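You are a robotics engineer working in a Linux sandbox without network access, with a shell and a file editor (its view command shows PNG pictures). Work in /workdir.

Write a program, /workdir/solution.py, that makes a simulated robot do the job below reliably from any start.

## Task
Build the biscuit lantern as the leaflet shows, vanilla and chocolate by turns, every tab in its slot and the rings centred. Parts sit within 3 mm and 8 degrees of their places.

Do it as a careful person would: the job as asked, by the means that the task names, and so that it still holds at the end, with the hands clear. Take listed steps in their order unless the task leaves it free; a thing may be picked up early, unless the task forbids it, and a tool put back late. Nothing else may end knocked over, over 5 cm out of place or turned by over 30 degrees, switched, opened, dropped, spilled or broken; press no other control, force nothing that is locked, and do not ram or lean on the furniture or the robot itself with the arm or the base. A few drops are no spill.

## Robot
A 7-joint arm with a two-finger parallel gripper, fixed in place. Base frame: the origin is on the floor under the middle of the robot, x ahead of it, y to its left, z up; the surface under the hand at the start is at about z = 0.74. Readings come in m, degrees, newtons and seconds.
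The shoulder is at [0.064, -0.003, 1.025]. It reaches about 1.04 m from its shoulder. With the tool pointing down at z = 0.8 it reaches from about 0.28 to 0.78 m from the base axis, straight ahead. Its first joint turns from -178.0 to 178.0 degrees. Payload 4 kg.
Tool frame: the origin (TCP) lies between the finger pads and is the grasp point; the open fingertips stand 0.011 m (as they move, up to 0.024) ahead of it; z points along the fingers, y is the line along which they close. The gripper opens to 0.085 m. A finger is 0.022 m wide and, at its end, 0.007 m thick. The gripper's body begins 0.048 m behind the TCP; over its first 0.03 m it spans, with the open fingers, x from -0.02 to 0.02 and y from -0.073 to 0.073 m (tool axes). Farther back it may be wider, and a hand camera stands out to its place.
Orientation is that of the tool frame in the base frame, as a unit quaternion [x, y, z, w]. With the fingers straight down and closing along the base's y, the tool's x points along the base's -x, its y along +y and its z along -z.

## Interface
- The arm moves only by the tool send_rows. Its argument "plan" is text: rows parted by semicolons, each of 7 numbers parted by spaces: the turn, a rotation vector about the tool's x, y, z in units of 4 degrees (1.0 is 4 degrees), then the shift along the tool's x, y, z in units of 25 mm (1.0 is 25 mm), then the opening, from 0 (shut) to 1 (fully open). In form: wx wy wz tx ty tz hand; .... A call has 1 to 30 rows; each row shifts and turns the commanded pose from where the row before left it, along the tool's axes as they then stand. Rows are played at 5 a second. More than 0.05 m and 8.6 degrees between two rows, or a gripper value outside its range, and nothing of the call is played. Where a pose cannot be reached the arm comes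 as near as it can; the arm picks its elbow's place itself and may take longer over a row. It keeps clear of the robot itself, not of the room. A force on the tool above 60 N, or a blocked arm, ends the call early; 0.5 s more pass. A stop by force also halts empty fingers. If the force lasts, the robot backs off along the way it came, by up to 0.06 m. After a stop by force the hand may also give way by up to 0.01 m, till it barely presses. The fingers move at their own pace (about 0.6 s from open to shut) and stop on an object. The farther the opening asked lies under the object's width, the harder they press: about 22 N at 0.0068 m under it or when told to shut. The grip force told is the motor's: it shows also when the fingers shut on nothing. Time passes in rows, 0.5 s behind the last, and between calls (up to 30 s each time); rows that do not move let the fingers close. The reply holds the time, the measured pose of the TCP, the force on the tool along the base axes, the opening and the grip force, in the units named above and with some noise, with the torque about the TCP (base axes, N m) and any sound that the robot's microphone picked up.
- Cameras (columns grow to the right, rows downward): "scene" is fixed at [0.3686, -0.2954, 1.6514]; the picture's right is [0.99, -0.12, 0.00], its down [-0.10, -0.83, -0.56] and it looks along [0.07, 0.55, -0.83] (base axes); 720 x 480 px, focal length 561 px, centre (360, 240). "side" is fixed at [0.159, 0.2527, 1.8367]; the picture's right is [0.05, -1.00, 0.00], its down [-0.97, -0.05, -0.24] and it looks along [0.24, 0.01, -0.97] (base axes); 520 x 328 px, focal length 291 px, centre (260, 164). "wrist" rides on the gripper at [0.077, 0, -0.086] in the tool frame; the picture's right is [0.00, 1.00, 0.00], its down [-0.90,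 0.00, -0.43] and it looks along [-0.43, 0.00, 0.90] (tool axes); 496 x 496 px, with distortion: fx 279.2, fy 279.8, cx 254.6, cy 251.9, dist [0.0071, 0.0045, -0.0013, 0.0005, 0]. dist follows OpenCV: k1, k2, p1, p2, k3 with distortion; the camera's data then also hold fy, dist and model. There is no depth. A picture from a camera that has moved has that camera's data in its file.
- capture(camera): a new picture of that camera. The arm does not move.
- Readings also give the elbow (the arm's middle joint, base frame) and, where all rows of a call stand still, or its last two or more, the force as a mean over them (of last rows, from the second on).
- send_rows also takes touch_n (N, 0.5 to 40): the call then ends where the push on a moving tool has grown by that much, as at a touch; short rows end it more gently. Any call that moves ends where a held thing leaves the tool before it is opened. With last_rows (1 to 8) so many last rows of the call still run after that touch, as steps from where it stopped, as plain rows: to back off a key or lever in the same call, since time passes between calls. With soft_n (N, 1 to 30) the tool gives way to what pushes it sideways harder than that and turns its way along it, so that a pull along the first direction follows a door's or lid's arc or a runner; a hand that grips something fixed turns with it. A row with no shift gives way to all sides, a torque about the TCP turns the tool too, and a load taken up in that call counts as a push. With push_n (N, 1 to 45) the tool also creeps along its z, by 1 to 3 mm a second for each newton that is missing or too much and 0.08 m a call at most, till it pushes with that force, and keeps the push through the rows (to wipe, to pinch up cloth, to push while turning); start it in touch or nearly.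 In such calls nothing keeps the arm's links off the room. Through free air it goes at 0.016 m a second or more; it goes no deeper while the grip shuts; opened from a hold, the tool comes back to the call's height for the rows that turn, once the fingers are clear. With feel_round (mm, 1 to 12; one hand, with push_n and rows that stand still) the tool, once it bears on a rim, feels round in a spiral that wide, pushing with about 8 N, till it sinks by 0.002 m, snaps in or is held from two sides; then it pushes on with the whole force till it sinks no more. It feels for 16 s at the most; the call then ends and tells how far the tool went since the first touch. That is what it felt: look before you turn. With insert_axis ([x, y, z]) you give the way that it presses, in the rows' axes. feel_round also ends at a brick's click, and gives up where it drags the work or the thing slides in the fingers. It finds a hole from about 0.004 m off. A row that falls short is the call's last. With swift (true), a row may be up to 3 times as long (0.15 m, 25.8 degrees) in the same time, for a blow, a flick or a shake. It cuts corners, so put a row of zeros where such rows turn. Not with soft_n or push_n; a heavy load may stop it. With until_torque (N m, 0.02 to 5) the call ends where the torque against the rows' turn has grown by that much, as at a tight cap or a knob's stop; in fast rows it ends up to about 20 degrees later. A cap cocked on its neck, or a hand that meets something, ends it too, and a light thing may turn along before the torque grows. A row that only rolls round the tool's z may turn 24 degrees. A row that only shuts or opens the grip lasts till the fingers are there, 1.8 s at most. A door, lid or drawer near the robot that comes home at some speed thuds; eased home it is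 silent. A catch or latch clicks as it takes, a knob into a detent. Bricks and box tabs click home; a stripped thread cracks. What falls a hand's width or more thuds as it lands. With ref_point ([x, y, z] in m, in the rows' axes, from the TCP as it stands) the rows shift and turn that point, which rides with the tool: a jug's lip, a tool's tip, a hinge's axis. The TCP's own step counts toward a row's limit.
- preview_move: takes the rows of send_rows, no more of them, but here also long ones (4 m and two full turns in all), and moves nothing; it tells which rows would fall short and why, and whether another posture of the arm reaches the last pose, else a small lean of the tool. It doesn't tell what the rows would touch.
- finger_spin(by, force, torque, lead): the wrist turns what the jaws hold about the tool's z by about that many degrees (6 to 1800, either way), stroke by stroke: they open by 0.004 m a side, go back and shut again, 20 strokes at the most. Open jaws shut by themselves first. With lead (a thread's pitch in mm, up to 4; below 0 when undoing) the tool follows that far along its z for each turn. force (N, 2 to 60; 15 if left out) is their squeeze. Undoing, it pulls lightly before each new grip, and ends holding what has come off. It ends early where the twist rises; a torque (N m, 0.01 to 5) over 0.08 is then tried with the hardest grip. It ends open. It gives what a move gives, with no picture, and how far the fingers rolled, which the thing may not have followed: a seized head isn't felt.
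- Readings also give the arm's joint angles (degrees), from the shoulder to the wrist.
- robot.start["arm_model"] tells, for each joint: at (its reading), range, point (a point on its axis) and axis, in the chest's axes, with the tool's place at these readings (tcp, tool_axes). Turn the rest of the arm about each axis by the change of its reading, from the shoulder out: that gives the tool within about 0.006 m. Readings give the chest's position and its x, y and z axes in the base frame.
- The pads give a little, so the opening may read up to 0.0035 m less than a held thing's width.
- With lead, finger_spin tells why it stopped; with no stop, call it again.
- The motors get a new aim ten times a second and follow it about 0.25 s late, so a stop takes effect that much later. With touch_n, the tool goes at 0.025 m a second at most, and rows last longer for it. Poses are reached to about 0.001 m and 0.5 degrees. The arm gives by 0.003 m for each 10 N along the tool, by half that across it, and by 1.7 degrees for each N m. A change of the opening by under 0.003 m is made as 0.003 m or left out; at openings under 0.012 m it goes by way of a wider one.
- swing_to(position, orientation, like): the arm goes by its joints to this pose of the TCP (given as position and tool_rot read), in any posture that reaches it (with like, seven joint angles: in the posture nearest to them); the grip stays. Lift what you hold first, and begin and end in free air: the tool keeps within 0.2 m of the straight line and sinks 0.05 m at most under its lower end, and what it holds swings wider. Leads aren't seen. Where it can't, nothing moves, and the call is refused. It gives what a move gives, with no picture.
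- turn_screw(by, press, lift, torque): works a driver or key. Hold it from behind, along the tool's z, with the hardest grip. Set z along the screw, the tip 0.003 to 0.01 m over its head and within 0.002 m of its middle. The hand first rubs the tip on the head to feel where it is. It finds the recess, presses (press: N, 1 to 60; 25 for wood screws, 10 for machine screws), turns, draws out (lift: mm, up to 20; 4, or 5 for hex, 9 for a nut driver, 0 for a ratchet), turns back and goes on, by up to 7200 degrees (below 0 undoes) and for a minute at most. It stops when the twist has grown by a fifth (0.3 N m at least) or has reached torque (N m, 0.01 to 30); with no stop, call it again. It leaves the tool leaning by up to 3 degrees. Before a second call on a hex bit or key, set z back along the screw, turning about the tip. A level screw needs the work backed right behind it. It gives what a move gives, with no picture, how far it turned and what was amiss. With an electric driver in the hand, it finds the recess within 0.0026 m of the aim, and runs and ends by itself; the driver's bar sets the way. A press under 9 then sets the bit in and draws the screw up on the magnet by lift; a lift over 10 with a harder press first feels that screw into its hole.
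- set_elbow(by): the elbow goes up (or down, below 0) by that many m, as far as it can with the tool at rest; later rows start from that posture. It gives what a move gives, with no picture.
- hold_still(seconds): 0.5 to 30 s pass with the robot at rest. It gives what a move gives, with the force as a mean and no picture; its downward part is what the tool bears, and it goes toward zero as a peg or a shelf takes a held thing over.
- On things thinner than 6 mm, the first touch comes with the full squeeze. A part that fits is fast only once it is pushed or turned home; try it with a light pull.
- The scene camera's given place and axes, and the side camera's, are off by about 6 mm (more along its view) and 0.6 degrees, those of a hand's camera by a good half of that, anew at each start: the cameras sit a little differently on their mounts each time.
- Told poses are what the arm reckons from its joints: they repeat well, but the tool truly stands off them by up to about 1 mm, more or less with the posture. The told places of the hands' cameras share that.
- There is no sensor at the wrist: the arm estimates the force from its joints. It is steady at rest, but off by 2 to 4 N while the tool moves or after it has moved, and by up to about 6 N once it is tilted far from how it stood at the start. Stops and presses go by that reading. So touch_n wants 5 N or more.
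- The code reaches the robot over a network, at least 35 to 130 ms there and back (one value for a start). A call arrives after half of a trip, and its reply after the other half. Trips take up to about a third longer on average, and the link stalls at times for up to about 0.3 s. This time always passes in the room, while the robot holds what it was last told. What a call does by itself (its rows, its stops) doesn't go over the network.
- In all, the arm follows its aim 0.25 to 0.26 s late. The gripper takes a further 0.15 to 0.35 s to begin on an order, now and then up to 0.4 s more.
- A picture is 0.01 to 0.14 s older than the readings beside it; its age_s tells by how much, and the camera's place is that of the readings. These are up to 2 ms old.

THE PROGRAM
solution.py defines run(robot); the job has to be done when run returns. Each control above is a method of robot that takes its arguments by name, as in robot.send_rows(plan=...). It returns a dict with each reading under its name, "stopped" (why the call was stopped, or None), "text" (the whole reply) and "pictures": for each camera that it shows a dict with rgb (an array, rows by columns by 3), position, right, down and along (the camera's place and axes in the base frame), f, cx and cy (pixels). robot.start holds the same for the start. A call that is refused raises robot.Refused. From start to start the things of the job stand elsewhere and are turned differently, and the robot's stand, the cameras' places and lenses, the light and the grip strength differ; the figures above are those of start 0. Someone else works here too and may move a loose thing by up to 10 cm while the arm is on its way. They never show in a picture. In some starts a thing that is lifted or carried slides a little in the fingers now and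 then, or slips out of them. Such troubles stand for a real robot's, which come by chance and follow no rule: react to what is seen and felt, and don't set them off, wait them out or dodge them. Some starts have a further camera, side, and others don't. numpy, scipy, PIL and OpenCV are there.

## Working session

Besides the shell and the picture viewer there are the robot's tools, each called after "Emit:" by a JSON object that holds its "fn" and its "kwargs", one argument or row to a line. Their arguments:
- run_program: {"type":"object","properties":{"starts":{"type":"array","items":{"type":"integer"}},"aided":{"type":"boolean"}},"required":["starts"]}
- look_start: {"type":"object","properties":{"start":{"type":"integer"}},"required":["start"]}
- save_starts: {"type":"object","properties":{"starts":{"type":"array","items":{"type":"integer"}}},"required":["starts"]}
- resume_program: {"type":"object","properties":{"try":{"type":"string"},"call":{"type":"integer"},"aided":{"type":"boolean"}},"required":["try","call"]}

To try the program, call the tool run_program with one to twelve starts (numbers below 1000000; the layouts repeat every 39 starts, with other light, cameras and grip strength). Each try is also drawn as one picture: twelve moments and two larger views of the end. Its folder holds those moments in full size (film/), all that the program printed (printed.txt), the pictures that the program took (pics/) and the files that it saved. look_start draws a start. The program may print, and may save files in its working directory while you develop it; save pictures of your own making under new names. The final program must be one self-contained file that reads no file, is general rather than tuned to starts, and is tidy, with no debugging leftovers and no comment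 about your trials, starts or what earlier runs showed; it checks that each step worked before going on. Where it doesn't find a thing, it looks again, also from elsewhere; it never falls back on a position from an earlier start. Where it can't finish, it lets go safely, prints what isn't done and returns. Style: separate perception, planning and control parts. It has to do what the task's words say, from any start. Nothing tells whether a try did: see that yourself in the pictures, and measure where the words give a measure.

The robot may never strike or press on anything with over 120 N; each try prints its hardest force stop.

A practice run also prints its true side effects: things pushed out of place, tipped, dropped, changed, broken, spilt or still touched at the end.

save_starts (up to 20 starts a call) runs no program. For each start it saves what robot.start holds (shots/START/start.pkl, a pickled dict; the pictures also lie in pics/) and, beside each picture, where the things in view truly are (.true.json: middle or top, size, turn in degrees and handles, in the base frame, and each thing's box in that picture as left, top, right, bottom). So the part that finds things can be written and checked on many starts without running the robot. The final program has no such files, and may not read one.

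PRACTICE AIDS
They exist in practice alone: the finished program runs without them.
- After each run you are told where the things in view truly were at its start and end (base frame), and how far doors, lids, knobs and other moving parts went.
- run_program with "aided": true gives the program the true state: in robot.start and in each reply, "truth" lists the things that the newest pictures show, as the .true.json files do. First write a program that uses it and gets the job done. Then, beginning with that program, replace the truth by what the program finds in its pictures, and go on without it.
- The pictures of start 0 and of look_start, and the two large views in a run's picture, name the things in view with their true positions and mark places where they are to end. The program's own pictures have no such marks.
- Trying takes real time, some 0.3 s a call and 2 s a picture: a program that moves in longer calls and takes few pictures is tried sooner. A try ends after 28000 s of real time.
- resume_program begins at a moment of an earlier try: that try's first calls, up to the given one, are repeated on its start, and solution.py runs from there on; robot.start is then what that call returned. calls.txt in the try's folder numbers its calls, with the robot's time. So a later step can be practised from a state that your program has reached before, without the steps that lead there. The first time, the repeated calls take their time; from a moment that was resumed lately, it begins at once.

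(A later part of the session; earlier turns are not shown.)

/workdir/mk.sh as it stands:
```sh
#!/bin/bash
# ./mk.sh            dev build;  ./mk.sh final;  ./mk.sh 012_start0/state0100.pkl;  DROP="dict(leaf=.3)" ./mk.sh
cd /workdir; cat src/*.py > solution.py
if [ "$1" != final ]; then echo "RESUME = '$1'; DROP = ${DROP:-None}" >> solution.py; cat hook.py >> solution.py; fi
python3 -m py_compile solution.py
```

```bash
cd /workdir && cat src/h*.py
```

```text
# ======================================================================================================================
# The job
# ======================================================================================================================

ATTEMPTS = 9
DEAR = 8.0
SNUG, LOOSE = 1.9 * MM, 2.6 * MM
PECKS = [(0, 0), (1.2, 0), (-1.2, 0), (0, 0), (0, 1), (0, -1), (2.4, 0), (-2.4, 0), (0, 0), (1, 1), (-1, -1), (1, -1), (-1, 1),
         (3.6, 0), (-3.6, 0)]


class Failure(Exception):
    """The job cannot be finished."""


def leaflet_steps(scene):
    """The seats of the lantern, in the leaflet's order. The base's x axis points to the front."""
    base, (roof,) = scene.base, scene.loose(ROOF)
    slots = [turn(z=60 * k) @ shift(SLOT_RADIUS * MM) @ turn(z=90) for k in range(6)]
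    seats = [Seat(CANDLE, base, shift(z=-BASE_THICKNESS * MM))]
    seats += [Seat(WINDOWS[FLAVOURS[k % 2]], base, slots[k]) for k in (0, 2, 4, 1, 3, 5)]
    seats += [Seat(ROOF, base, shift(z=(WINDOW_HEIGHT + ROOF_THICKNESS) * MM))]
    seats += [Seat(kind, roof, shift(z=(k + 1) * RING_THICKNESS * MM)) for k, kind in enumerate(RINGS)]
    seats += [Seat(LEAVES[FLAVOURS[1 - k % 2]], roof, slots[k]) for k in range(6)]
    top = shift(z=len(RINGS) * RING_THICKNESS * MM) @ turn(z=90)
    return seats + [Seat(FINIAL, roof, top, guide=scene.loose(RINGS[-1])[0])]


class Builder:
    """Does the job step by step, and checks each step by sight and touch."""

    def __init__(self, robot):
        self.kinematics = Kinematics(robot.start)
        self.arm = Arm(robot, self.kinematics)
        self.scene = Scene()
        eye = carry(inverse(self.arm.pose), robot.start["pictures"]["wrist"]["position"])
        self.planner = Planner(self.scene, self.kinematics, eye)
        self.seats = []
        self.move = None
        self.in_hand = None
        self.gripped = None
        self.origin = None

    # Getting about

    def travel(self, goal):
        def route():
            return self.planner.route(self.arm.angles, goal, self.arm.opening, self.move and self.move.part, self.in_hand)

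        stops = route()
        if stops is None and self.arm.pose[2, 3] < self.scene.table + 0.25:
            self.arm.feel(raised(self.arm.aim, HOVER), 0.0)
            stops = route()
        if stops is None:
            raise Mishap("there is no clear way for the hand")
        for stop in stops:
            arrived = self.arm.swing(stop)
            self.check_load()
            if not arrived:
                raise Mishap("the arm was stopped on its way")

    def look_from(self, poses):
        views = []
        for pose in poses:
            self.travel(pose)
            views.append(self.arm.look())
        return views

    def look_at(self, target, depth, tilts, *but):
        return self.look_from(self.planner.viewpoints(target, depth, tilts, self.arm.angles, self.arm.opening, *but))

    # Finding things

    def sweep(self, azimuth, spread_):
        fan = self.planner.fan(azimuth, spread_)
        self.travel(fan[0])
        return [self.arm.look() for pose in fan if self.arm.swing(pose)]

    def survey(self):
        """Finds the base, the rack, the leaflet and the loose parts, and calibrates the hand's camera on the base."""
        scene, arm, centre = self.scene, self.arm, self.kinematics.shoulder
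        rough = Scene()
        seen = any(rough.find_base([view], centre, 0.8) for view in arm.overviews())
        azimuth = self.kinematics.azimuth((rough.base.pose if seen else arm.pose)[:3, 3])
        arm.swing(raised(arm.aim, max(0.0, scene.table + 0.35 - arm.aim[2, 3])))
        arm.grip(FULL_OPENING)
        for width in (54, 108) if seen else (108,):
            views = self.sweep(azimuth, width)
            if scene.find_base(views, centre, 0.8) and scene.calibrate(arm.camera, views, False) and scene.find_rack(views):
                break
        else:
            raise Failure("the base and the rack were not found")
        scene.find_leaflet(views)
        close = self.look_at(scene.base.pose[:3, 3], 0.11, (25, -25, 25, -25, 0), *scene.lantern)
        if not scene.calibrate(arm.camera, views + close, True):
            scene.find_base(close, scene.base.middle, 0.15)
            if not scene.calibrate(arm.camera, close, True):
                raise Failure("the base could not be measured")
        scene.find_rack(views)
        scene.base.pose = scene.plate.pose = nearest_alike(BASE, scene.base.pose, scene.rack.pose @ turn(z=-90))
        for part in scene.loose():
            if part not in scene.racked:
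                part.adopt(scene.search(part, views, scene.base.middle, 0.52))

    def hunt(self, part):
        """Looks for a lost part near its leads, then all over the table, and closely at whatever may be it."""
        scene, found = self.scene, []

        def sure():
            return any(confidence > SURE for confidence, _ in found)

        self.arm.grip(FULL_OPENING)
        for spot in [*part.leads[:2], None]:
            if spot is None:
                guesses = scene.search(part, self.sweep(self.kinematics.azimuth(scene.base.middle), 81), scene.base.middle, 0.65, True)
            else:
                guesses = scene.search(part, self.look_at(np.r_[spot[:2], scene.table + 0.02], 0.17, (0, 0, 15)), spot, 0.2, True)
            found += guesses
            for confidence, pose in guesses[:3]:
                if confidence > FAINT and not sure():
                    middle = carry(pose, part.shape.middle)
                    found += scene.search(part, self.look_at(middle, 0.09, (0, 20, -20)), middle, 0.05, True)
            if sure():
                break
        part.adopt(found)
        if part.pose is None:
            raise Mishap(f"the {part.kind.name} was not found")

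    def find_lantern(self):
        """Looks for the lantern when it is not where it was."""
        around = self.scene.base.pose[:3, 3]
        views = self.look_at(around, 0.24, (0, 15), *self.scene.lantern)
        if not self.scene.find_base(views, around, 0.2):
            raise Mishap("the base is out of sight")

    # Taking

    def choose(self, seat, failed):
        """The best move of any fitting part towards the seat: straight there, or to a socket to change the grip."""
        parts = self.scene.loose(seat.kind)
        for part in parts:
            if part.pose is None:
                self.hunt(part)
        moves = [move for part in parts if (move := self.planner.move(part, seat, failed))]
        if all(move.cost > DEAR for move in moves):
            moves += [move for part in parts if (move := self.planner.detour(part, seat, failed))]
        if not moves:
            for part in parts:
                part.lose(part.middle)
            raise Mishap(f"there is no way to take the {seat.kind.name}")
        return min(moves, key=lambda move: move.cost)

    def confirm(self, move, views):
        """Adds a picture to the views and measures the part in them; gives up this attempt if it is not where it was."""
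        part, before = move.part, move.part.pose
        views.append(self.arm.look())
        if not self.scene.track(part, views):
            part.lose(part.middle)
            raise Mishap(f"the {part.kind.name} was not where it was seen")
        if not much_alike(part.kind, part.pose, before, 6 * MM) or not self.planner.possible(move):
            raise Mishap(f"the {part.kind.name} lies otherwise than it seemed")

    def take(self, move, failed):
        arm, part, views = self.arm, move.part, []
        arm.grip(move.grip.approach_opening)
        self.travel(self.planner.lookout(move.pick, arm.opening))
        self.confirm(move, views)
        self.travel(backed(move.pick, HOVER))
        self.confirm(move, views)
        hover = backed(move.pick, HOVER)
        arm.settle(hover, hover, (1.5 * MM, 0.6 * MM), 4 * MM * hover[:3, 1])
        arm.feel(move.pick, 6 * MM)
        short = (move.pick[:3, 3] - arm.pose[:3, 3]) @ move.pick[:3, 2]
        if short < 3 * MM:
            if arm.stopped:
                arm.line(backed(arm.aim, 1.5 * MM))
            if part.kind.brittle:
                arm.pinch(move.grip.width, move.grip.release_opening, part.kind.squeeze)
            else:
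                arm.grip(0.0)
        failed.append(move.pick)
        if short >= 3 * MM or not self.holds(move.grip):
            arm.grip(move.grip.approach_opening)
            arm.line(hover)
            raise Mishap(f"the fingers did not get hold of the {part.kind.name}")
        self.move = move
        self.in_hand = self.gripped = inverse(move.grip.tool)
        self.origin = Seat(part.kind, Thing(part.kind, part.pose @ move.taken), np.eye(4))
        part.pose = None
        arm.line(raised(arm.aim, 3 * MM if move.hop else HOVER), 7 * MM)
        self.check_load()

    def holds(self, grip):
        return self.arm.squeeze > 0.5 and abs(self.arm.opening - grip.width) < 2.5 * MM + grip.width * 0.04

    def check_load(self):
        """Makes sure that a held part is still in the fingers, and looks for it if not."""
        if self.move is None:
            return
        if self.arm.stopped:
            self.arm.grip(self.arm.asked)
        if not self.holds(self.move.grip):
            part, last = self.move.part, carry(self.arm.pose @ self.in_hand, self.move.part.shape.middle)
            self.move = self.in_hand = None
            self.arm.line(raised(self.arm.aim, 30 * MM))
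            part.lose(last)
            raise Mishap(f"the {part.kind.name} slipped out of the fingers")

    # Setting down

    def tool_for(self, rise, offset=(0, 0)):
        return raised(self.move.goal @ shift(*offset), rise) @ inverse(self.in_hand)

    def height(self):
        """How far the held part is above its seat."""
        return (self.arm.pose @ self.in_hand)[2, 3] - self.move.goal[2, 3]

    def sight(self, with_seat):
        """Measures the held part, and its seat in the same picture so that the camera's errors cancel."""
        move, view = self.move, self.arm.look()
        in_hand, fit = self.scene.fit_held(move.part, self.gripped, move.grip.width, view)
        if fit.support > 0.4:
            self.in_hand = in_hand
            if distance(in_hand, self.gripped) > 2.5 * MM:
                self.gripped = in_hand
        held = [(move.part.shape, self.in_hand)]
        found = not with_seat or not move.seat.landmarks or self.scene.follow(move.seat, [view], held)
        if not found and move.seat.host in self.scene.lantern:
            self.find_lantern()
            return False
        return True

    def approach(self):
        """Carries the part to just above its seat. The roof would hide its seat from there, so it halts to one side."""
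        move = self.move
        aside = shift(-80 * MM if move.part.kind is ROOF else 0)
        for _ in range(3):
            rise = self.planner.entry(move.part, move.seat.pose)
            self.travel(self.tool_for(rise) @ aside)
            before = self.tool_for(0)
            seen = self.sight(True)
            change = difference(self.tool_for(0), before)
            if seen and np.linalg.norm(change[:3]) < 5 * MM and np.linalg.norm(change[3:]) < 5:
                self.arm.line(self.tool_for(rise))
                self.arm.feel(self.tool_for(move.part.kind.depth + 3 * MM), 0.0)
                self.check_load()
                return
            move.set_down, cost = self.planner.set_down(move.part, move.seat, inverse(self.in_hand), move.grip.release_opening, -MM)
            if cost == NEVER:
                break
        raise Mishap(f"the {move.part.kind.name} cannot be seated as it is held")

    def insert(self):
        """Lowers the part gently into its seat; where it lands on a rim, lifts it and tries a little to one side.

        A lightly held part slides in the fingers before the arm feels it, so the camera tells how low it got.
        """
        arm, kind, goal = self.arm, self.move.part.kind, self.move.goal
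        outward = goal[:3, 1] * np.sign(goal[:3, 1] @ (goal[:3, 3] - self.scene.base.middle) + MM)
        aside = 4 * MM * (outward if len(kind.alike) == 2 else np.array([1.0, 1.0, 0.0]))
        along = unit(carry(inverse(goal) @ arm.pose, self.planner.eye)[:2])
        for peck in PECKS:
            if peck == (0, 0) and not self.sight(kind is not ROOF):
                return False
            above = self.tool_for(kind.depth + 3 * MM, kind.play * (peck[0] * along + peck[1] * along[::-1] * (-1, 1)))
            arm.settle(above, above @ self.in_hand, kind.play * 0.4, aside)
            self.check_load()
            arm.feel(raised(arm.aim, -0.5 * MM - self.height()), 0.04)
            if self.height() > 3.5 * MM:
                self.check_load()
            if kind.depth:
                self.sight(False)
            if self.height() < 3.5 * MM:
                return True
            arm.line(raised(arm.aim, max(kind.depth - self.height(), 0) + 3 * MM), 5 * MM)
            self.check_load()
        return False

    def centre(self):
        """Draws the held finial, and with it the ring that it stands in, onto the lantern's axis."""
        offset = (self.move.seat.pose - self.arm.pose @ self.in_hand)[:2, 3]
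        if np.linalg.norm(offset) > 1.2 * MM:
            centred = shift(*offset) @ self.arm.aim
            self.arm.line(raised(centred, 3 * MM))
            self.arm.feel(centred, 5 * MM)

    def let_go(self):
        move, arm = self.move, self.arm
        move.part.pose = arm.pose @ self.in_hand
        self.move = self.in_hand = None
        arm.grip(move.grip.release_opening)
        arm.line(backed(arm.aim, HOVER), 8 * MM)

    def put_back(self):
        """Returns a held part to where it was taken from, or else sets it down as low as it goes."""
        move = self.move
        move.seat, move.set_down = self.origin, np.eye(4)
        with contextlib.suppress(Mishap):
            if not move.hop:
                self.travel(self.tool_for(HOVER))
        if self.move is None:
            return
        self.arm.feel(raised(self.arm.aim, self.origin.pose[2, 3] - MM - (self.arm.pose @ self.in_hand)[2, 3]), 20 * MM)
        self.let_go()

    def inspect(self, part, seat, tolerance):
        """Whether the part sits in its seat, by a picture from where the hand is or else by two more."""
        views = [self.arm.look()]
        self.scene.follow(seat, views)
        if self.scene.seated(part, seat, views, tolerance):
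            return True
        self.arm.grip(FULL_OPENING)
        views = self.look_at(carry(seat.pose, part.shape.middle), 0.1, (0, 20), part)
        self.scene.follow(seat, views)
        there = self.scene.seated(part, seat, views, tolerance)
        if there is None and not self.scene.covered(part):
            part.lose(seat.pose[:3, 3])
            return False
        return there is not False

    # The steps

    def fill(self, seat):
        """Puts a fitting part into the seat, and tries again after any mishap."""
        failed = []
        for attempt in range(ATTEMPTS):
            try:
                move = self.choose(seat, failed)
                self.take(move, failed)
                if not move.hop:
                    self.approach()
                if not self.insert():
                    raise Mishap(f"the {seat.kind.name} does not go into its seat")
                if move.seat.guide:
                    self.centre()
                self.let_go()
                failed.clear()
                if move.seat is seat and self.inspect(move.part, seat, SNUG if attempt < 2 else LOOSE):
                    seat.part = move.part
                    self.scene.lantern.append(move.part)
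                    return
            except Mishap as mishap:
                print(f"Trying again: {mishap}.")
                if self.move:
                    self.put_back()
        raise Failure(f"the {seat.kind.name} could not be put in its place")

    def review(self, seats):
        """Looks at filled seats from two sides, and frees those whose part is not in place. Tells whether all are."""
        self.arm.grip(FULL_OPENING)
        middle = np.mean([carry(seat.pose, seat.kind.shape.middle) for seat in seats], 0)
        views = self.look_at(middle, 0.11, (0, 0), *self.scene.lantern)
        if not self.scene.follow(seats[0], views):
            self.find_lantern()
        for seat in seats:
            if not self.scene.seated(seat.part, seat, views, LOOSE) and not self.inspect(seat.part, seat, LOOSE):
                self.scene.lantern.remove(seat.part)
                seat.part = None
        return all(seat.part for seat in seats)

    def centre_roof(self, roof, windows):
        """Sets the roof's seat where its slots best meet the windows' upper tabs as they truly stand."""
        top, back = (0, 0, WINDOW_HEIGHT * MM), inverse(self.scene.base.pose)
        errors = [seat.local[:3, 1] * (seat.local[:3, 1] @ (carry(back @ seat.part.pose, top) - carry(seat.local, top)))
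                  for seat in windows]
        roof.local = shift(*(2 * np.mean(errors, 0)[:2]), roof.local[2, 3])

    def complete(self, seats):
        """Fills the seats in their order, looks them over, and fills anew those that are found wanting."""
        for reviews_left in (3, 2, 1, 0):
            for seat in seats:
                if seat.part is None:
                    self.fill(seat)
            with contextlib.suppress(Mishap):
                if not reviews_left or self.review(seats):
                    return

    def build(self):
        self.survey()
        self.seats = leaflet_steps(self.scene)
        inside, windows, roof, rings, crown = (self.seats[a:b] for a, b in itertools.pairwise((0, 1, 7, 8, 13, 20)))
        self.complete(inside + windows)
        self.centre_roof(roof[0], windows)
        self.fill(roof[0])
        self.complete(rings)
        self.complete(rings + crown)

    def withdraw(self):
        """Lets go of anything held and takes the hand clear of the work."""
        if self.move:
            self.put_back()
        self.arm.feel(raised(self.arm.aim, 30 * MM), 0.0)


def run(robot):
    builder = Builder(robot)
    try:
        builder.build()
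    except Exception as trouble:
        missing = [seat.kind.name for seat in builder.seats if seat.part is None]
        print(f"Not done: {trouble}. Not in place: {', '.join(missing) or 'all parts'}.")
    builder.withdraw()
```

```bash
cd /workdir && DROP="dict(leaf=.15,window=.15,ring=.2,roof=.3,candle=.3,finial=.4)" ./mk.sh && grep -n "^RESUME" solution.py && df -h /workdir | tail -1 && du -sh runs && free -g
```

```text
2025:RESUME = ''; DROP = dict(leaf=.15,window=.15,ring=.2,roof=.3,candle=.3,finial=.4)
/dev/vda        252G  3.2G   78G   4% /
1.6G	runs
               total        used        free      shared  buff/cache   available
Mem:               3           0           3           0           0           3
Swap:              0           0           0
```

Emit:
{"fn": "run_program", "kwargs": {
  "starts": [35,26,13,21,37,18,25,30],
  "aided": true
}}

```text
start 35: the program ran to its end; ended at 521 s after 240 calls; force stops 0; side effects: none; picture: runs/023_start35/film.png
truly, at the start (base frame, m): vanilla window biscuit middle [0.52, 0.351, 0.799], turned -40.0 degrees; chocolate leaf biscuit middle [0.432, 0.248, 0.775], turned -40.0 degrees; chocolate window biscuit middle [0.478, 0.301, 0.799], turned -40.0 degrees; vanilla leaf biscuit middle [0.393, 0.202, 0.775], turned -40.0 degrees; vanilla window biscuit middle [0.585, 0.296, 0.799], turned -40.0 degrees; chocolate leaf biscuit middle [0.497, 0.193, 0.775], turned -40.0 degrees; chocolate window biscuit middle [0.542, 0.246, 0.799], turned -40.0 degrees; vanilla leaf biscuit middle [0.458, 0.147, 0.775], turned -40.0 degrees; vanilla window biscuit middle [0.649, 0.24, 0.799], turned -40.0 degrees; chocolate leaf biscuit middle [0.562, 0.138, 0.775], turned -40.0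 degrees; chocolate window biscuit middle [0.607, 0.191, 0.799], turned -40.0 degrees; vanilla leaf biscuit middle [0.523, 0.092, 0.775], turned -40.0 degrees; battery candle middle [0.386, 0.132, 0.774], turned 140.0 degrees; roof biscuit middle [0.063, 0.474, 0.757], turned 148.0 degrees; largest ring biscuit middle [0.272, 0.601, 0.755], turned -27.0 degrees; large ring biscuit middle [0.188, 0.738, 0.755], turned -45.0 degrees
truly, at the end (base frame, m): vanilla window biscuit middle [0.422, 0.425, 0.756], turned -10.0 degrees; chocolate leaf biscuit middle [0.432, 0.248, 0.775], turned -40.0 degrees; chocolate window biscuit middle [0.478, 0.301, 0.799], turned -40.0 degrees; vanilla leaf biscuit middle [0.393, 0.202, 0.775], turned -40.0 degrees; vanilla window biscuit middle [0.378, 0.39, 0.801], turned -105.0 degrees; chocolate leaf biscuit middle [0.497, 0.193, 0.775], turned -40.0 degrees; chocolate window biscuit middle [0.542, 0.246, 0.799], turned -40.0 degrees; vanilla leaf biscuit middle [0.458, 0.147, 0.775], turned -40.0 degrees; vanilla window biscuit middle [0.298, 0.369, 0.801], turned -45.0 degrees; chocolate leaf biscuit middle [0.562, 0.138, 0.775], turned -40.0 degrees; chocolate window biscuit middle [0.607, 0.191, 0.799], turned -40.0 degrees; vanilla leaf biscuit middle [0.523, 0.092, 0.775], turned -40.0 degrees; battery candle middle [0.332, 0.403, 0.776], turned 116.0 degrees; roof biscuit middle [0.063, 0.474, 0.757], turned 148.0 degrees; largest ring biscuit middle [0.272, 0.601, 0.755], turned -27.0 degrees; large ring biscuit middle [0.188, 0.738, 0.755], turned -45.0 degrees
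85 INJECT drop vanilla window 0.63 [377.4 376.8 863.7] y-42.8 t0.3
88 Trying again: the vanilla window slipped out of the fingers.
183 Trying again: there is no way to take the vanilla window.
190 Trying again: there is no way to take the vanilla window.
197 Trying again: there is no way to take the vanilla window.
204 Trying again: there is no way to take the vanilla window.
211 Trying again: there is no way to take the vanilla window.
218 Trying again: there is no way to take the vanilla window.
225 Trying again: there is no way to take the vanilla window.
232 Trying again: there is no way to take the vanilla window.
239 Trying again: there is no way to take the vanilla window.
239 Not done: the vanilla window could not be put in its place. Not in place: vanilla window, chocolate window, chocolate window, chocolate window, roof, largest ring, large ring, middle ring, small ring, smallest ring, chocolate leaf, vanilla leaf, chocolate leaf, vanilla leaf, chocolate leaf, vanilla leaf, finial.

start 26: the program ran to its end; ended at 655 s after 269 calls; force stops 0; side effects: none; picture: runs/023_start26/film.png
truly, at the start (base frame, m): vanilla window biscuit middle [0.543, 0.33, 0.799], turned -47.0 degrees; chocolate leaf biscuit middle [0.444, 0.239, 0.775], turned -47.0 degrees; chocolate window biscuit middle [0.495, 0.286, 0.799], turned -47.0 degrees; vanilla leaf biscuit middle [0.4, 0.198, 0.775], turned -47.0 degrees; vanilla window biscuit middle [0.601, 0.268, 0.799], turned -47.0 degrees; chocolate leaf biscuit middle [0.502, 0.176, 0.775], turned -47.0 degrees; chocolate window biscuit middle [0.553, 0.224, 0.799], turned -47.0 degrees; vanilla leaf biscuit middle [0.458, 0.136, 0.775], turned -47.0 degrees; vanilla window biscuit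 middle [0.658, 0.206, 0.799], turned -47.0 degrees; chocolate leaf biscuit middle [0.559, 0.114, 0.775], turned -47.0 degrees; chocolate window biscuit middle [0.611, 0.161, 0.799], turned -47.0 degrees; vanilla leaf biscuit middle [0.515, 0.073, 0.775], turned -47.0 degrees; battery candle middle [0.418, 0.108, 0.774], turned -121.0 degrees; roof biscuit middle [0.088, 0.476, 0.757], turned -44.0 degrees; largest ring biscuit middle [0.249, 0.557, 0.755], turned 89.0 degrees; large ring biscuit middle [0.133, 0.733, 0.755], turned 102.0 degrees
truly, at the end (base frame, m): vanilla window biscuit middle [0.451, 0.427, 0.743], turned 25.0 degrees; chocolate leaf biscuit middle [0.444, 0.239, 0.775], turned -47.0 degrees; chocolate window biscuit middle [0.495, 0.286, 0.799], turned -47.0 degrees; vanilla leaf biscuit middle [0.4, 0.198, 0.775], turned -47.0 degrees; vanilla window biscuit middle [0.298, 0.369, 0.801], turned -45.0 degrees; chocolate leaf biscuit middle [0.502, 0.176, 0.775], turned -47.0 degrees; chocolate window biscuit middle [0.553, 0.224, 0.799], turned -47.0 degrees; vanilla leaf biscuit middle [0.458, 0.136, 0.775], turned -47.0 degrees; vanilla window biscuit middle [0.509, 0.365, 0.753], turned -29.0 degrees; chocolate leaf biscuit middle [0.559, 0.114, 0.775], turned -47.0 degrees; chocolate window biscuit middle [0.611, 0.161, 0.799], turned -47.0 degrees; vanilla leaf biscuit middle [0.515, 0.073, 0.775], turned -47.0 degrees; battery candle middle [0.332, 0.404, 0.776], turned -140.0 degrees; roof biscuit middle [0.088, 0.476, 0.757], turned -44.0 degrees; largest ring biscuit middle [0.249, 0.557, 0.755], turned 89.0 degrees; large ring biscuit middle [0.133, 0.733, 0.755], turned 102.0 degrees
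79 INJECT drop vanilla window 0.43 [437.5 366.7 848.8] y-45.8 t0.3
82 Trying again: the vanilla window slipped out of the fingers.
160 INJECT drop vanilla window 0.53 [522.8 333.  877.4] y-77.5 t0.2
163 Trying again: the vanilla window slipped out of the fingers.
170 Trying again: there is no way to take the vanilla window.
184 Trying again: there is no way to take the vanilla window.
198 Trying again: there is no way to take the vanilla window.
212 Trying again: there is no way to take the vanilla window.
226 Trying again: there is no way to take the vanilla window.
240 Trying again: there is no way to take the vanilla window.
254 Trying again: there is no way to take the vanilla window.
268 Trying again: there is no way to take the vanilla window.
268 Not done: the vanilla window could not be put in its place. Not in place: vanilla window, vanilla window, chocolate window, chocolate window, chocolate window, roof, largest ring, large ring, middle ring, small ring, smallest ring, chocolate leaf, vanilla leaf, chocolate leaf, vanilla leaf, chocolate leaf, vanilla leaf, finial.

start 13: the program ran to its end; ended at 1320 s after 493 calls; force stops 0; side effects: lantern candle on the floor; picture: runs/023_start13/film.png
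truly, at the start (base frame, m): vanilla window biscuit middle [0.731, -0.157, 0.799], turned -94.0 degrees; chocolate leaf biscuit middle [0.597, -0.148, 0.775], turned -94.0 degrees; chocolate window biscuit middle [0.667, -0.153, 0.799], turned -94.0 degrees; vanilla leaf biscuit middle [0.537, -0.144, 0.775], turned -94.0 degrees; vanilla window biscuit middle [0.726, -0.242, 0.799], turned -94.0 degrees; chocolate leaf biscuit middle [0.591, -0.233, 0.775], turned -94.0 degrees; chocolate window biscuit middle [0.661, -0.238, 0.799], turned -94.0 degrees; vanilla leaf biscuit middle [0.531, -0.229, 0.775], turned -94.0 degrees; vanilla window biscuit middle [0.72, -0.327, 0.799], turned -94.0 degrees; chocolate leaf biscuit middle [0.586, -0.318, 0.775], turned -94.0 degrees; chocolate window biscuit middle [0.656, -0.322, 0.799], turned -94.0 degrees; vanilla leaf biscuit middle [0.526, -0.314, 0.775], turned -94.0 degrees; battery candle middle [0.401, -0.19, 0.758], turned -92.0 degrees; roof biscuit middle [0.517, 0.235, 0.757], turned -172.0 degrees; largest ring biscuit middle [0.717, 0.224, 0.755], turned 83.0 degrees; large ring biscuit middle [0.75, 0.373, 0.755], turned -128.0 degrees
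truly, at the end (base frame, m): vanilla window biscuit middle [0.731, -0.157, 0.799], turned -94.0 degrees; chocolate leaf biscuit middle [0.597, -0.148, 0.775], turned -94.0 degrees; chocolate window biscuit middle [0.667, -0.153, 0.799], turned -94.0 degrees; vanilla leaf biscuit middle [0.537, -0.144, 0.775], turned -94.0 degrees; vanilla window biscuit middle [0.726, -0.242, 0.799], turned -94.0 degrees; chocolate leaf biscuit middle [0.591, -0.233, 0.775], turned -94.0 degrees; chocolate window biscuit middle [0.661, -0.238, 0.799], turned -94.0 degrees; vanilla leaf biscuit middle [0.531, -0.229, 0.775], turned -94.0 degrees; vanilla window biscuit middle [0.72, -0.327, 0.799], turned -94.0 degrees; chocolate leaf biscuit middle [0.586, -0.318, 0.775], turned -94.0 degrees; chocolate window biscuit middle [0.656, -0.322, 0.799], turned -94.0 degrees; vanilla leaf biscuit middle [0.526, -0.314, 0.775], turned -94.0 degrees; battery candle middle [0.52, -0.395, 0.024], turned 76.0 degrees; roof biscuit middle [0.517, 0.235, 0.757], turned -172.0 degrees; largest ring biscuit middle [0.717, 0.224, 0.755], turned 83.0 degrees; large ring biscuit middle [0.75, 0.373, 0.755], turned -128.0 degrees
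43 Trying again: the candle was not where it was seen.
73 Trying again: the candle was not where it was seen.
136 Trying again: there is no way to take the candle.
203 Trying again: there is no way to take the candle.
271 Trying again: the candle was not found.
338 Trying again: there is no way to take the candle.
415 Trying again: there is no way to take the candle.
492 Trying again: the candle was not found.
492 Not done: the candle could not be put in its place. Not in place: candle, vanilla window, vanilla window, vanilla window, chocolate window, chocolate window, chocolate window, roof, largest ring, large ring, middle ring, small ring, smallest ring, chocolate leaf, vanilla leaf, chocolate leaf, vanilla leaf, chocolate leaf, vanilla leaf, finial.

start 21: the program ran to its end; ended at 1714 s after 1069 calls; force stops 0; side effects: none; picture: runs/023_start21/film.png
truly, at the start (base frame, m): vanilla window biscuit middle [0.53, -0.255, 0.799], turned -90.0 degrees; chocolate leaf biscuit middle [0.395, -0.255, 0.775], turned -90.0 degrees; chocolate window biscuit middle [0.465, -0.255, 0.799], turned -90.0 degrees; vanilla leaf biscuit middle [0.335, -0.255, 0.775], turned -90.0 degrees; vanilla window biscuit middle [0.53, -0.34, 0.799], turned -90.0 degrees; chocolate leaf biscuit middle [0.395, -0.34, 0.775], turned -90.0 degrees; chocolate window biscuit middle [0.465, -0.34, 0.799], turned -90.0 degrees; vanilla leaf biscuit middle [0.335, -0.34, 0.775], turned -90.0 degrees; vanilla window biscuit middle [0.53, -0.425, 0.799], turned -90.0 degrees; chocolate leaf biscuit middle [0.395, -0.425, 0.775], turned -90.0 degrees; chocolate window biscuit middle [0.465, -0.425, 0.799], turned -90.0 degrees; vanilla leaf biscuit middle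 [0.335, -0.425, 0.775], turned -90.0 degrees; battery candle middle [0.364, -0.155, 0.759], turned 161.0 degrees; roof biscuit middle [0.323, 0.186, 0.757], turned -89.0 degrees; largest ring biscuit middle [0.487, 0.144, 0.755], turned 20.0 degrees; large ring biscuit middle [0.511, 0.319, 0.755], turned -89.0 degrees
truly, at the end (base frame, m): vanilla window biscuit middle [0.38, -0.051, 0.801], turned -90.0 degrees; chocolate leaf biscuit middle [0.395, -0.255, 0.775], turned -90.0 degrees; chocolate window biscuit middle [0.392, -0.099, 0.801], turned 150.0 degrees; vanilla leaf biscuit middle [0.335, -0.255, 0.775], turned -90.0 degrees; vanilla window biscuit middle [0.445, -0.091, 0.801], turned 30.0 degrees; chocolate leaf biscuit middle [0.395, -0.34, 0.775], turned -90.0 degrees; chocolate window biscuit middle [0.469, -0.049, 0.802], turned 90.0 degrees; vanilla leaf biscuit middle [0.335, -0.34, 0.775], turned -90.0 degrees; vanilla window biscuit middle [0.444, -0.008, 0.802], turned -30.0 degrees; chocolate leaf biscuit middle [0.395, -0.425, 0.775], turned -90.0 degrees; chocolate window biscuit middle [0.397, -0.008, 0.801], turned 30.0 degrees; vanilla leaf biscuit middle [0.335, -0.425, 0.775], turned -90.0 degrees; battery candle middle [0.419, -0.051, 0.776], turned 55.0 degrees; roof biscuit middle [0.422, -0.049, 0.854], turned -150.0 degrees; largest ring biscuit middle [0.487, 0.144, 0.755], turned 19.0 degrees; large ring biscuit middle [0.511, 0.319, 0.755], turned -89.0 degrees
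49 INJECT drop candle 0.53 [ 415.8 -122.2  821.4] y42.2 t64.9
52 Trying again: the candle slipped out of the fingers.
168 Trying again: the candle does not go into its seat.
176 Trying again: the candle lies otherwise than it seemed.
176 Trying again: there is no way to take the candle.
559 INJECT drop roof 0.82 [357.6  25.4 898.8] y60.5 t0.3
562 Trying again: the roof slipped out of the fingers.
1068 Not done: the roof could not be put in its place. Not in place: roof, largest ring, large ring, middle ring, small ring, smallest ring, chocolate leaf, vanilla leaf, chocolate leaf, vanilla leaf, chocolate leaf, vanilla leaf, finial.

start 37: the program ran to its end; ended at 781 s after 373 calls; force stops 0; side effects: none; picture: runs/023_start37/film.png
truly, at the start (base frame, m): vanilla window biscuit middle [0.678, -0.15, 0.799], turned -93.0 degrees; chocolate leaf biscuit middle [0.543, -0.144, 0.775], turned -93.0 degrees; chocolate window biscuit middle [0.613, -0.147, 0.799], turned -93.0 degrees; vanilla leaf biscuit middle [0.483, -0.141, 0.775], turned -93.0 degrees; vanilla window biscuit middle [0.674, -0.235, 0.799], turned -93.0 degrees; chocolate leaf biscuit middle [0.539, -0.229, 0.775], turned -93.0 degrees; chocolate window biscuit middle [0.609, -0.232, 0.799], turned -93.0 degrees; vanilla leaf biscuit middle [0.479, -0.226, 0.775], turned -93.0 degrees; vanilla window biscuit middle [0.67, -0.32, 0.799], turned -93.0 degrees; chocolate leaf biscuit middle [0.535, -0.314, 0.775], turned -93.0 degrees; chocolate window biscuit middle [0.605, -0.317, 0.799], turned -93.0 degrees; vanilla leaf biscuit middle [0.475, -0.311, 0.775], turned -93.0 degrees; battery candle middle [0.538, -0.415, 0.758], turned -179.0 degrees; roof biscuit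 middle [0.425, 0.258, 0.757], turned -43.0 degrees; largest ring biscuit middle [0.688, 0.219, 0.755], turned -178.0 degrees; large ring biscuit middle [0.668, 0.37, 0.755], turned 71.0 degrees
truly, at the end (base frame, m): vanilla window biscuit middle [0.522, 0.05, 0.801], turned -90.0 degrees; chocolate leaf biscuit middle [0.543, -0.144, 0.775], turned -93.0 degrees; chocolate window biscuit middle [0.546, 0.008, 0.801], turned 150.0 degrees; vanilla leaf biscuit middle [0.483, -0.141, 0.775], turned -93.0 degrees; vanilla window biscuit middle [0.595, 0.008, 0.801], turned -150.0 degrees; chocolate leaf biscuit middle [0.539, -0.229, 0.775], turned -93.0 degrees; chocolate window biscuit middle [0.618, 0.05, 0.801], turned -90.0 degrees; vanilla leaf biscuit middle [0.479, -0.226, 0.775], turned -93.0 degrees; vanilla window biscuit middle [0.594, 0.092, 0.801], turned 150.0 degrees; chocolate leaf biscuit middle [0.535, -0.314, 0.775], turned -93.0 degrees; chocolate window biscuit middle [0.656, -0.067, 0.749], turned -124.0 degrees; vanilla leaf biscuit middle [0.475, -0.311, 0.775], turned -93.0 degrees; battery candle middle [0.571, 0.05, 0.776], turned 130.0 degrees; roof biscuit middle [0.425, 0.258, 0.757], turned -43.0 degrees; largest ring biscuit middle [0.688, 0.219, 0.755], turned -178.0 degrees; large ring biscuit middle [0.668, 0.37, 0.755], turned 71.0 degrees
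43 Trying again: the candle was not where it was seen.
73 Trying again: the candle lies otherwise than it seemed.
77 Trying again: the candle lies otherwise than it seemed.
77 Trying again: there is no way to take the candle.
87 Trying again: the candle lies otherwise than it seemed.
312 INJECT drop chocolate window 0.68 [603.3 -21.8 896.6] y-131.5 t0.2
315 Trying again: the chocolate window slipped out of the fingers.
322 Trying again: there is no way to take the chocolate window.
329 Trying again: there is no way to take the chocolate window.
336 Trying again: there is no way to take the chocolate window.
343 Trying again: there is no way to take the chocolate window.
350 Trying again: there is no way to take the chocolate window.
357 Trying again: there is no way to take the chocolate window.
364 Trying again: there is no way to take the chocolate window.
371 Trying again: there is no way to take the chocolate window.
371 Not done: the chocolate window could not be put in its place. Not in place: chocolate window, roof, largest ring, large ring, middle ring, small ring, smallest ring, chocolate leaf, vanilla leaf, chocolate leaf, vanilla leaf, chocolate leaf, vanilla leaf, finial.

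start 18: the program ran to its end; ended at 1653 s after 1046 calls; force stops 0; side effects: none; picture: runs/023_start18/film.png
truly, at the start (base frame, m): vanilla window biscuit middle [0.58, -0.255, 0.799], turned -90.0 degrees; chocolate leaf biscuit middle [0.445, -0.255, 0.775], turned -90.0 degrees; chocolate window biscuit middle [0.515, -0.255, 0.799], turned -90.0 degrees; vanilla leaf biscuit middle [0.385, -0.255, 0.775], turned -90.0 degrees; vanilla window biscuit middle [0.58, -0.34, 0.799], turned -90.0 degrees; chocolate leaf biscuit middle [0.445, -0.34, 0.775], turned -90.0 degrees; chocolate window biscuit middle [0.515, -0.34, 0.799], turned -90.0 degrees; vanilla leaf biscuit middle [0.385, -0.34, 0.775], turned -90.0 degrees; vanilla window biscuit middle [0.58, -0.425, 0.799], turned -90.0 degrees; chocolate leaf biscuit middle [0.445, -0.425, 0.775], turned -90.0 degrees; chocolate window biscuit middle [0.515, -0.425, 0.799], turned -90.0 degrees; vanilla leaf biscuit middle [0.385, -0.425, 0.775], turned -90.0 degrees; battery candle middle [0.276, -0.226, 0.768], turned -30.0 degrees; roof biscuit middle [0.404, 0.153, 0.757], turned -7.0 degrees; largest ring biscuit middle [0.567, 0.111, 0.755], turned 120.0 degrees; large ring biscuit middle [0.603, 0.291, 0.755], turned 117.0 degrees
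truly, at the end (base frame, m): vanilla window biscuit middle [0.422, -0.05, 0.801], turned -90.0 degrees; chocolate leaf biscuit middle [0.494, -0.007, 0.871], turned -30.0 degrees; chocolate window biscuit middle [0.446, -0.091, 0.801], turned 150.0 degrees; vanilla leaf biscuit middle [0.446, -0.091, 0.871], turned -30.0 degrees; vanilla window biscuit middle [0.494, -0.091, 0.801], turned -150.0 degrees; chocolate leaf biscuit middle [0.421, -0.049, 0.871], turned -90.0 degrees; chocolate window biscuit middle [0.518, -0.05, 0.801], turned -90.0 degrees; vanilla leaf biscuit middle [0.518, -0.049, 0.871], turned -90.0 degrees; vanilla window biscuit middle [0.494, -0.008, 0.801], turned -30.0 degrees; chocolate leaf biscuit middle [0.493, -0.091, 0.871], turned -150.0 degrees; chocolate window biscuit middle [0.446, -0.008, 0.801], turned 30.0 degrees; vanilla leaf biscuit middle [0.446, -0.008, 0.871], turned 31.0 degrees; battery candle middle [0.47, -0.049, 0.776], turned 34.0 degrees; roof biscuit middle [0.469, -0.05, 0.851], turned -30.0 degrees; largest ring biscuit middle [0.47, -0.05, 0.863], turned 112.0 degrees; large ring biscuit middle [0.47, -0.05, 0.874], turned -180.0 degrees
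446 INJECT drop middle ring 0.09 [451.  326.  817.8] y113.1 t0.3
449 Trying again: the middle ring slipped out of the fingers.
833 INJECT drop chocolate leaf 0.29 [ 586.7 -234.8  851.4] y55.8 t0.3
836 Trying again: the chocolate leaf slipped out of the fingers.
989 INJECT drop finial 0.46 [ 470.7 -138.2  899.8] y-177.4 t0.3
992 Trying again: the finial slipped out of the fingers.

start 25: the program ran to its end; ended at 1466 s after 1023 calls; force stops 0; side effects: none; picture: runs/023_start25/film.png
truly, at the start (base frame, m): vanilla window biscuit middle [0.556, -0.135, 0.799], turned -88.0 degrees; chocolate leaf biscuit middle [0.421, -0.14, 0.775], turned -88.0 degrees; chocolate window biscuit middle [0.491, -0.137, 0.799], turned -88.0 degrees; vanilla leaf biscuit middle [0.361, -0.142, 0.775], turned -88.0 degrees; vanilla window biscuit middle [0.56, -0.22, 0.799], turned -88.0 degrees; chocolate leaf biscuit middle [0.425, -0.225, 0.775], turned -88.0 degrees; chocolate window biscuit middle [0.495, -0.222, 0.799], turned -88.0 degrees; vanilla leaf biscuit middle [0.365, -0.227, 0.775], turned -88.0 degrees; vanilla window biscuit middle [0.563, -0.305, 0.799], turned -88.0 degrees; chocolate leaf biscuit middle [0.428, -0.31, 0.775], turned -88.0 degrees; chocolate window biscuit middle [0.498, -0.307, 0.799], turned -88.0 degrees; vanilla leaf biscuit middle [0.368, -0.312, 0.775], turned -88.0 degrees; battery candle middle [0.286, -0.097, 0.774], turned 71.0 degrees; roof biscuit middle [0.368, 0.292, 0.757], turned -103.0 degrees; largest ring biscuit middle [0.57, 0.316, 0.755], turned 83.0 degrees; large ring biscuit middle [0.589, 0.423, 0.755], turned 26.0 degrees
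truly, at the end (base frame, m): vanilla window biscuit middle [0.414, 0.049, 0.801], turned -90.0 degrees; chocolate leaf biscuit middle [0.421, -0.14, 0.775], turned -88.0 degrees; chocolate window biscuit middle [0.446, 0.009, 0.802], turned 150.0 degrees; vanilla leaf biscuit middle [0.361, -0.142, 0.775], turned -88.0 degrees; vanilla window biscuit middle [0.495, 0.009, 0.801], turned -151.0 degrees; chocolate leaf biscuit middle [0.425, -0.225, 0.775], turned -88.0 degrees; chocolate window biscuit middle [0.527, 0.05, 0.801], turned 90.0 degrees; vanilla leaf biscuit middle [0.365, -0.227, 0.775], turned -88.0 degrees; vanilla window biscuit middle [0.495, 0.091, 0.802], turned 150.0 degrees; chocolate leaf biscuit middle [0.428, -0.31, 0.775], turned -88.0 degrees; chocolate window biscuit middle [0.45, 0.085, 0.801], turned 30.0 degrees; vanilla leaf biscuit middle [0.368, -0.312, 0.775], turned -88.0 degrees; battery candle middle [0.469, 0.05, 0.776], turned 30.0 degrees; roof biscuit middle [0.472, 0.05, 0.854], turned -90.0 degrees; largest ring biscuit middle [0.57, 0.316, 0.755], turned 83.0 degrees; large ring biscuit middle [0.589, 0.423, 0.755], turned 26.0 degrees
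298 Trying again: the roof was not where it was seen.
344 INJECT drop roof 0.69 [431.6 107.4 913.2] y-26.2 t0.2
347 Trying again: the roof slipped out of the fingers.
923 Trying again: the roof does not go into its seat.
1022 Not done: the roof could not be put in its place. Not in place: roof, largest ring, large ring, middle ring, small ring, smallest ring, chocolate leaf, vanilla leaf, chocolate leaf, vanilla leaf, chocolate leaf, vanilla leaf, finial.

start 30: the program ran to its end; ended at 1776 s after 1072 calls; force stops 0; side effects: none; picture: runs/023_start30/film.png
truly, at the start (base frame, m): vanilla window biscuit middle [0.556, -0.098, 0.799], turned -88.0 degrees; chocolate leaf biscuit middle [0.422, -0.102, 0.775], turned -88.0 degrees; chocolate window biscuit middle [0.492, -0.1, 0.799], turned -88.0 degrees; vanilla leaf biscuit middle [0.362, -0.104, 0.775], turned -88.0 degrees; vanilla window biscuit middle [0.559, -0.183, 0.799], turned -88.0 degrees; chocolate leaf biscuit middle [0.424, -0.187, 0.775], turned -88.0 degrees; chocolate window biscuit middle [0.494, -0.185, 0.799], turned -88.0 degrees; vanilla leaf biscuit middle [0.364, -0.189, 0.775], turned -88.0 degrees; vanilla window biscuit middle [0.561, -0.268, 0.799], turned -88.0 degrees; chocolate leaf biscuit middle [0.426, -0.272, 0.775], turned -88.0 degrees; chocolate window biscuit middle [0.496, -0.27, 0.799], turned -88.0 degrees; vanilla leaf biscuit middle [0.366, -0.274, 0.775], turned -88.0 degrees; battery candle middle [0.336, -0.033, 0.769], turned 134.0 degrees; roof biscuit middle [0.329, 0.337, 0.757], turned -28.0 degrees; largest ring biscuit middle [0.56, 0.249, 0.755], turned 168.0 degrees; large ring biscuit middle [0.594, 0.428, 0.755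], turned -117.0 degrees
truly, at the end (base frame, m): vanilla window biscuit middle [0.422, 0.1, 0.801], turned -90.0 degrees; chocolate leaf biscuit middle [0.493, 0.141, 0.871], turned -30.0 degrees; chocolate window biscuit middle [0.446, 0.059, 0.801], turned 150.0 degrees; vanilla leaf biscuit middle [0.518, 0.1, 0.871], turned -90.0 degrees; vanilla window biscuit middle [0.495, 0.058, 0.801], turned -150.0 degrees; chocolate leaf biscuit middle [0.494, 0.059, 0.871], turned 30.0 degrees; chocolate window biscuit middle [0.518, 0.1, 0.801], turned -90.0 degrees; vanilla leaf biscuit middle [0.377, -0.142, 0.753], turned 169.0 degrees; vanilla window biscuit middle [0.494, 0.142, 0.801], turned 150.0 degrees; chocolate leaf biscuit middle [0.422, 0.1, 0.871], turned -90.0 degrees; chocolate window biscuit middle [0.446, 0.142, 0.801], turned -150.0 degrees; vanilla leaf biscuit middle [0.447, 0.058, 0.871], turned -30.0 degrees; battery candle middle [0.47, 0.1, 0.776], turned -146.0 degrees; roof biscuit middle [0.47, 0.1, 0.851], turned -150.0 degrees; largest ring biscuit middle [0.47, 0.1, 0.863], turned 90.0 degrees; large ring biscuit middle [0.47, 0.1, 0.874], turned 45.0 degrees
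48 INJECT drop candle 0.66 [416.9  45.2 832.8] y99.8 t11.5
51 Trying again: the candle slipped out of the fingers.
516 INJECT drop middle ring 0.42 [525.7 313.1 878.5] y-125.6 t0.4
519 Trying again: the middle ring slipped out of the fingers.
875 INJECT drop vanilla leaf 0.19 [ 414.4 -153.3  828.7] y-88.2 t0.2
878 Trying again: the vanilla leaf slipped out of the fingers.
982 Trying again: there is no way to take the vanilla leaf.
990 Trying again: there is no way to take the vanilla leaf.
1021 Trying again: there is no way to take the vanilla leaf.
1036 Trying again: there is no way to take the vanilla leaf.
1043 Trying again: there is no way to take the vanilla leaf.
1050 Trying again: there is no way to take the vanilla leaf.
1057 Trying again: there is no way to take the vanilla leaf.
1064 Trying again: there is no way to take the vanilla leaf.
1071 Trying again: there is no way to take the vanilla leaf.
1071 Not done: the vanilla leaf could not be put in its place. Not in place: vanilla leaf, finial.
```

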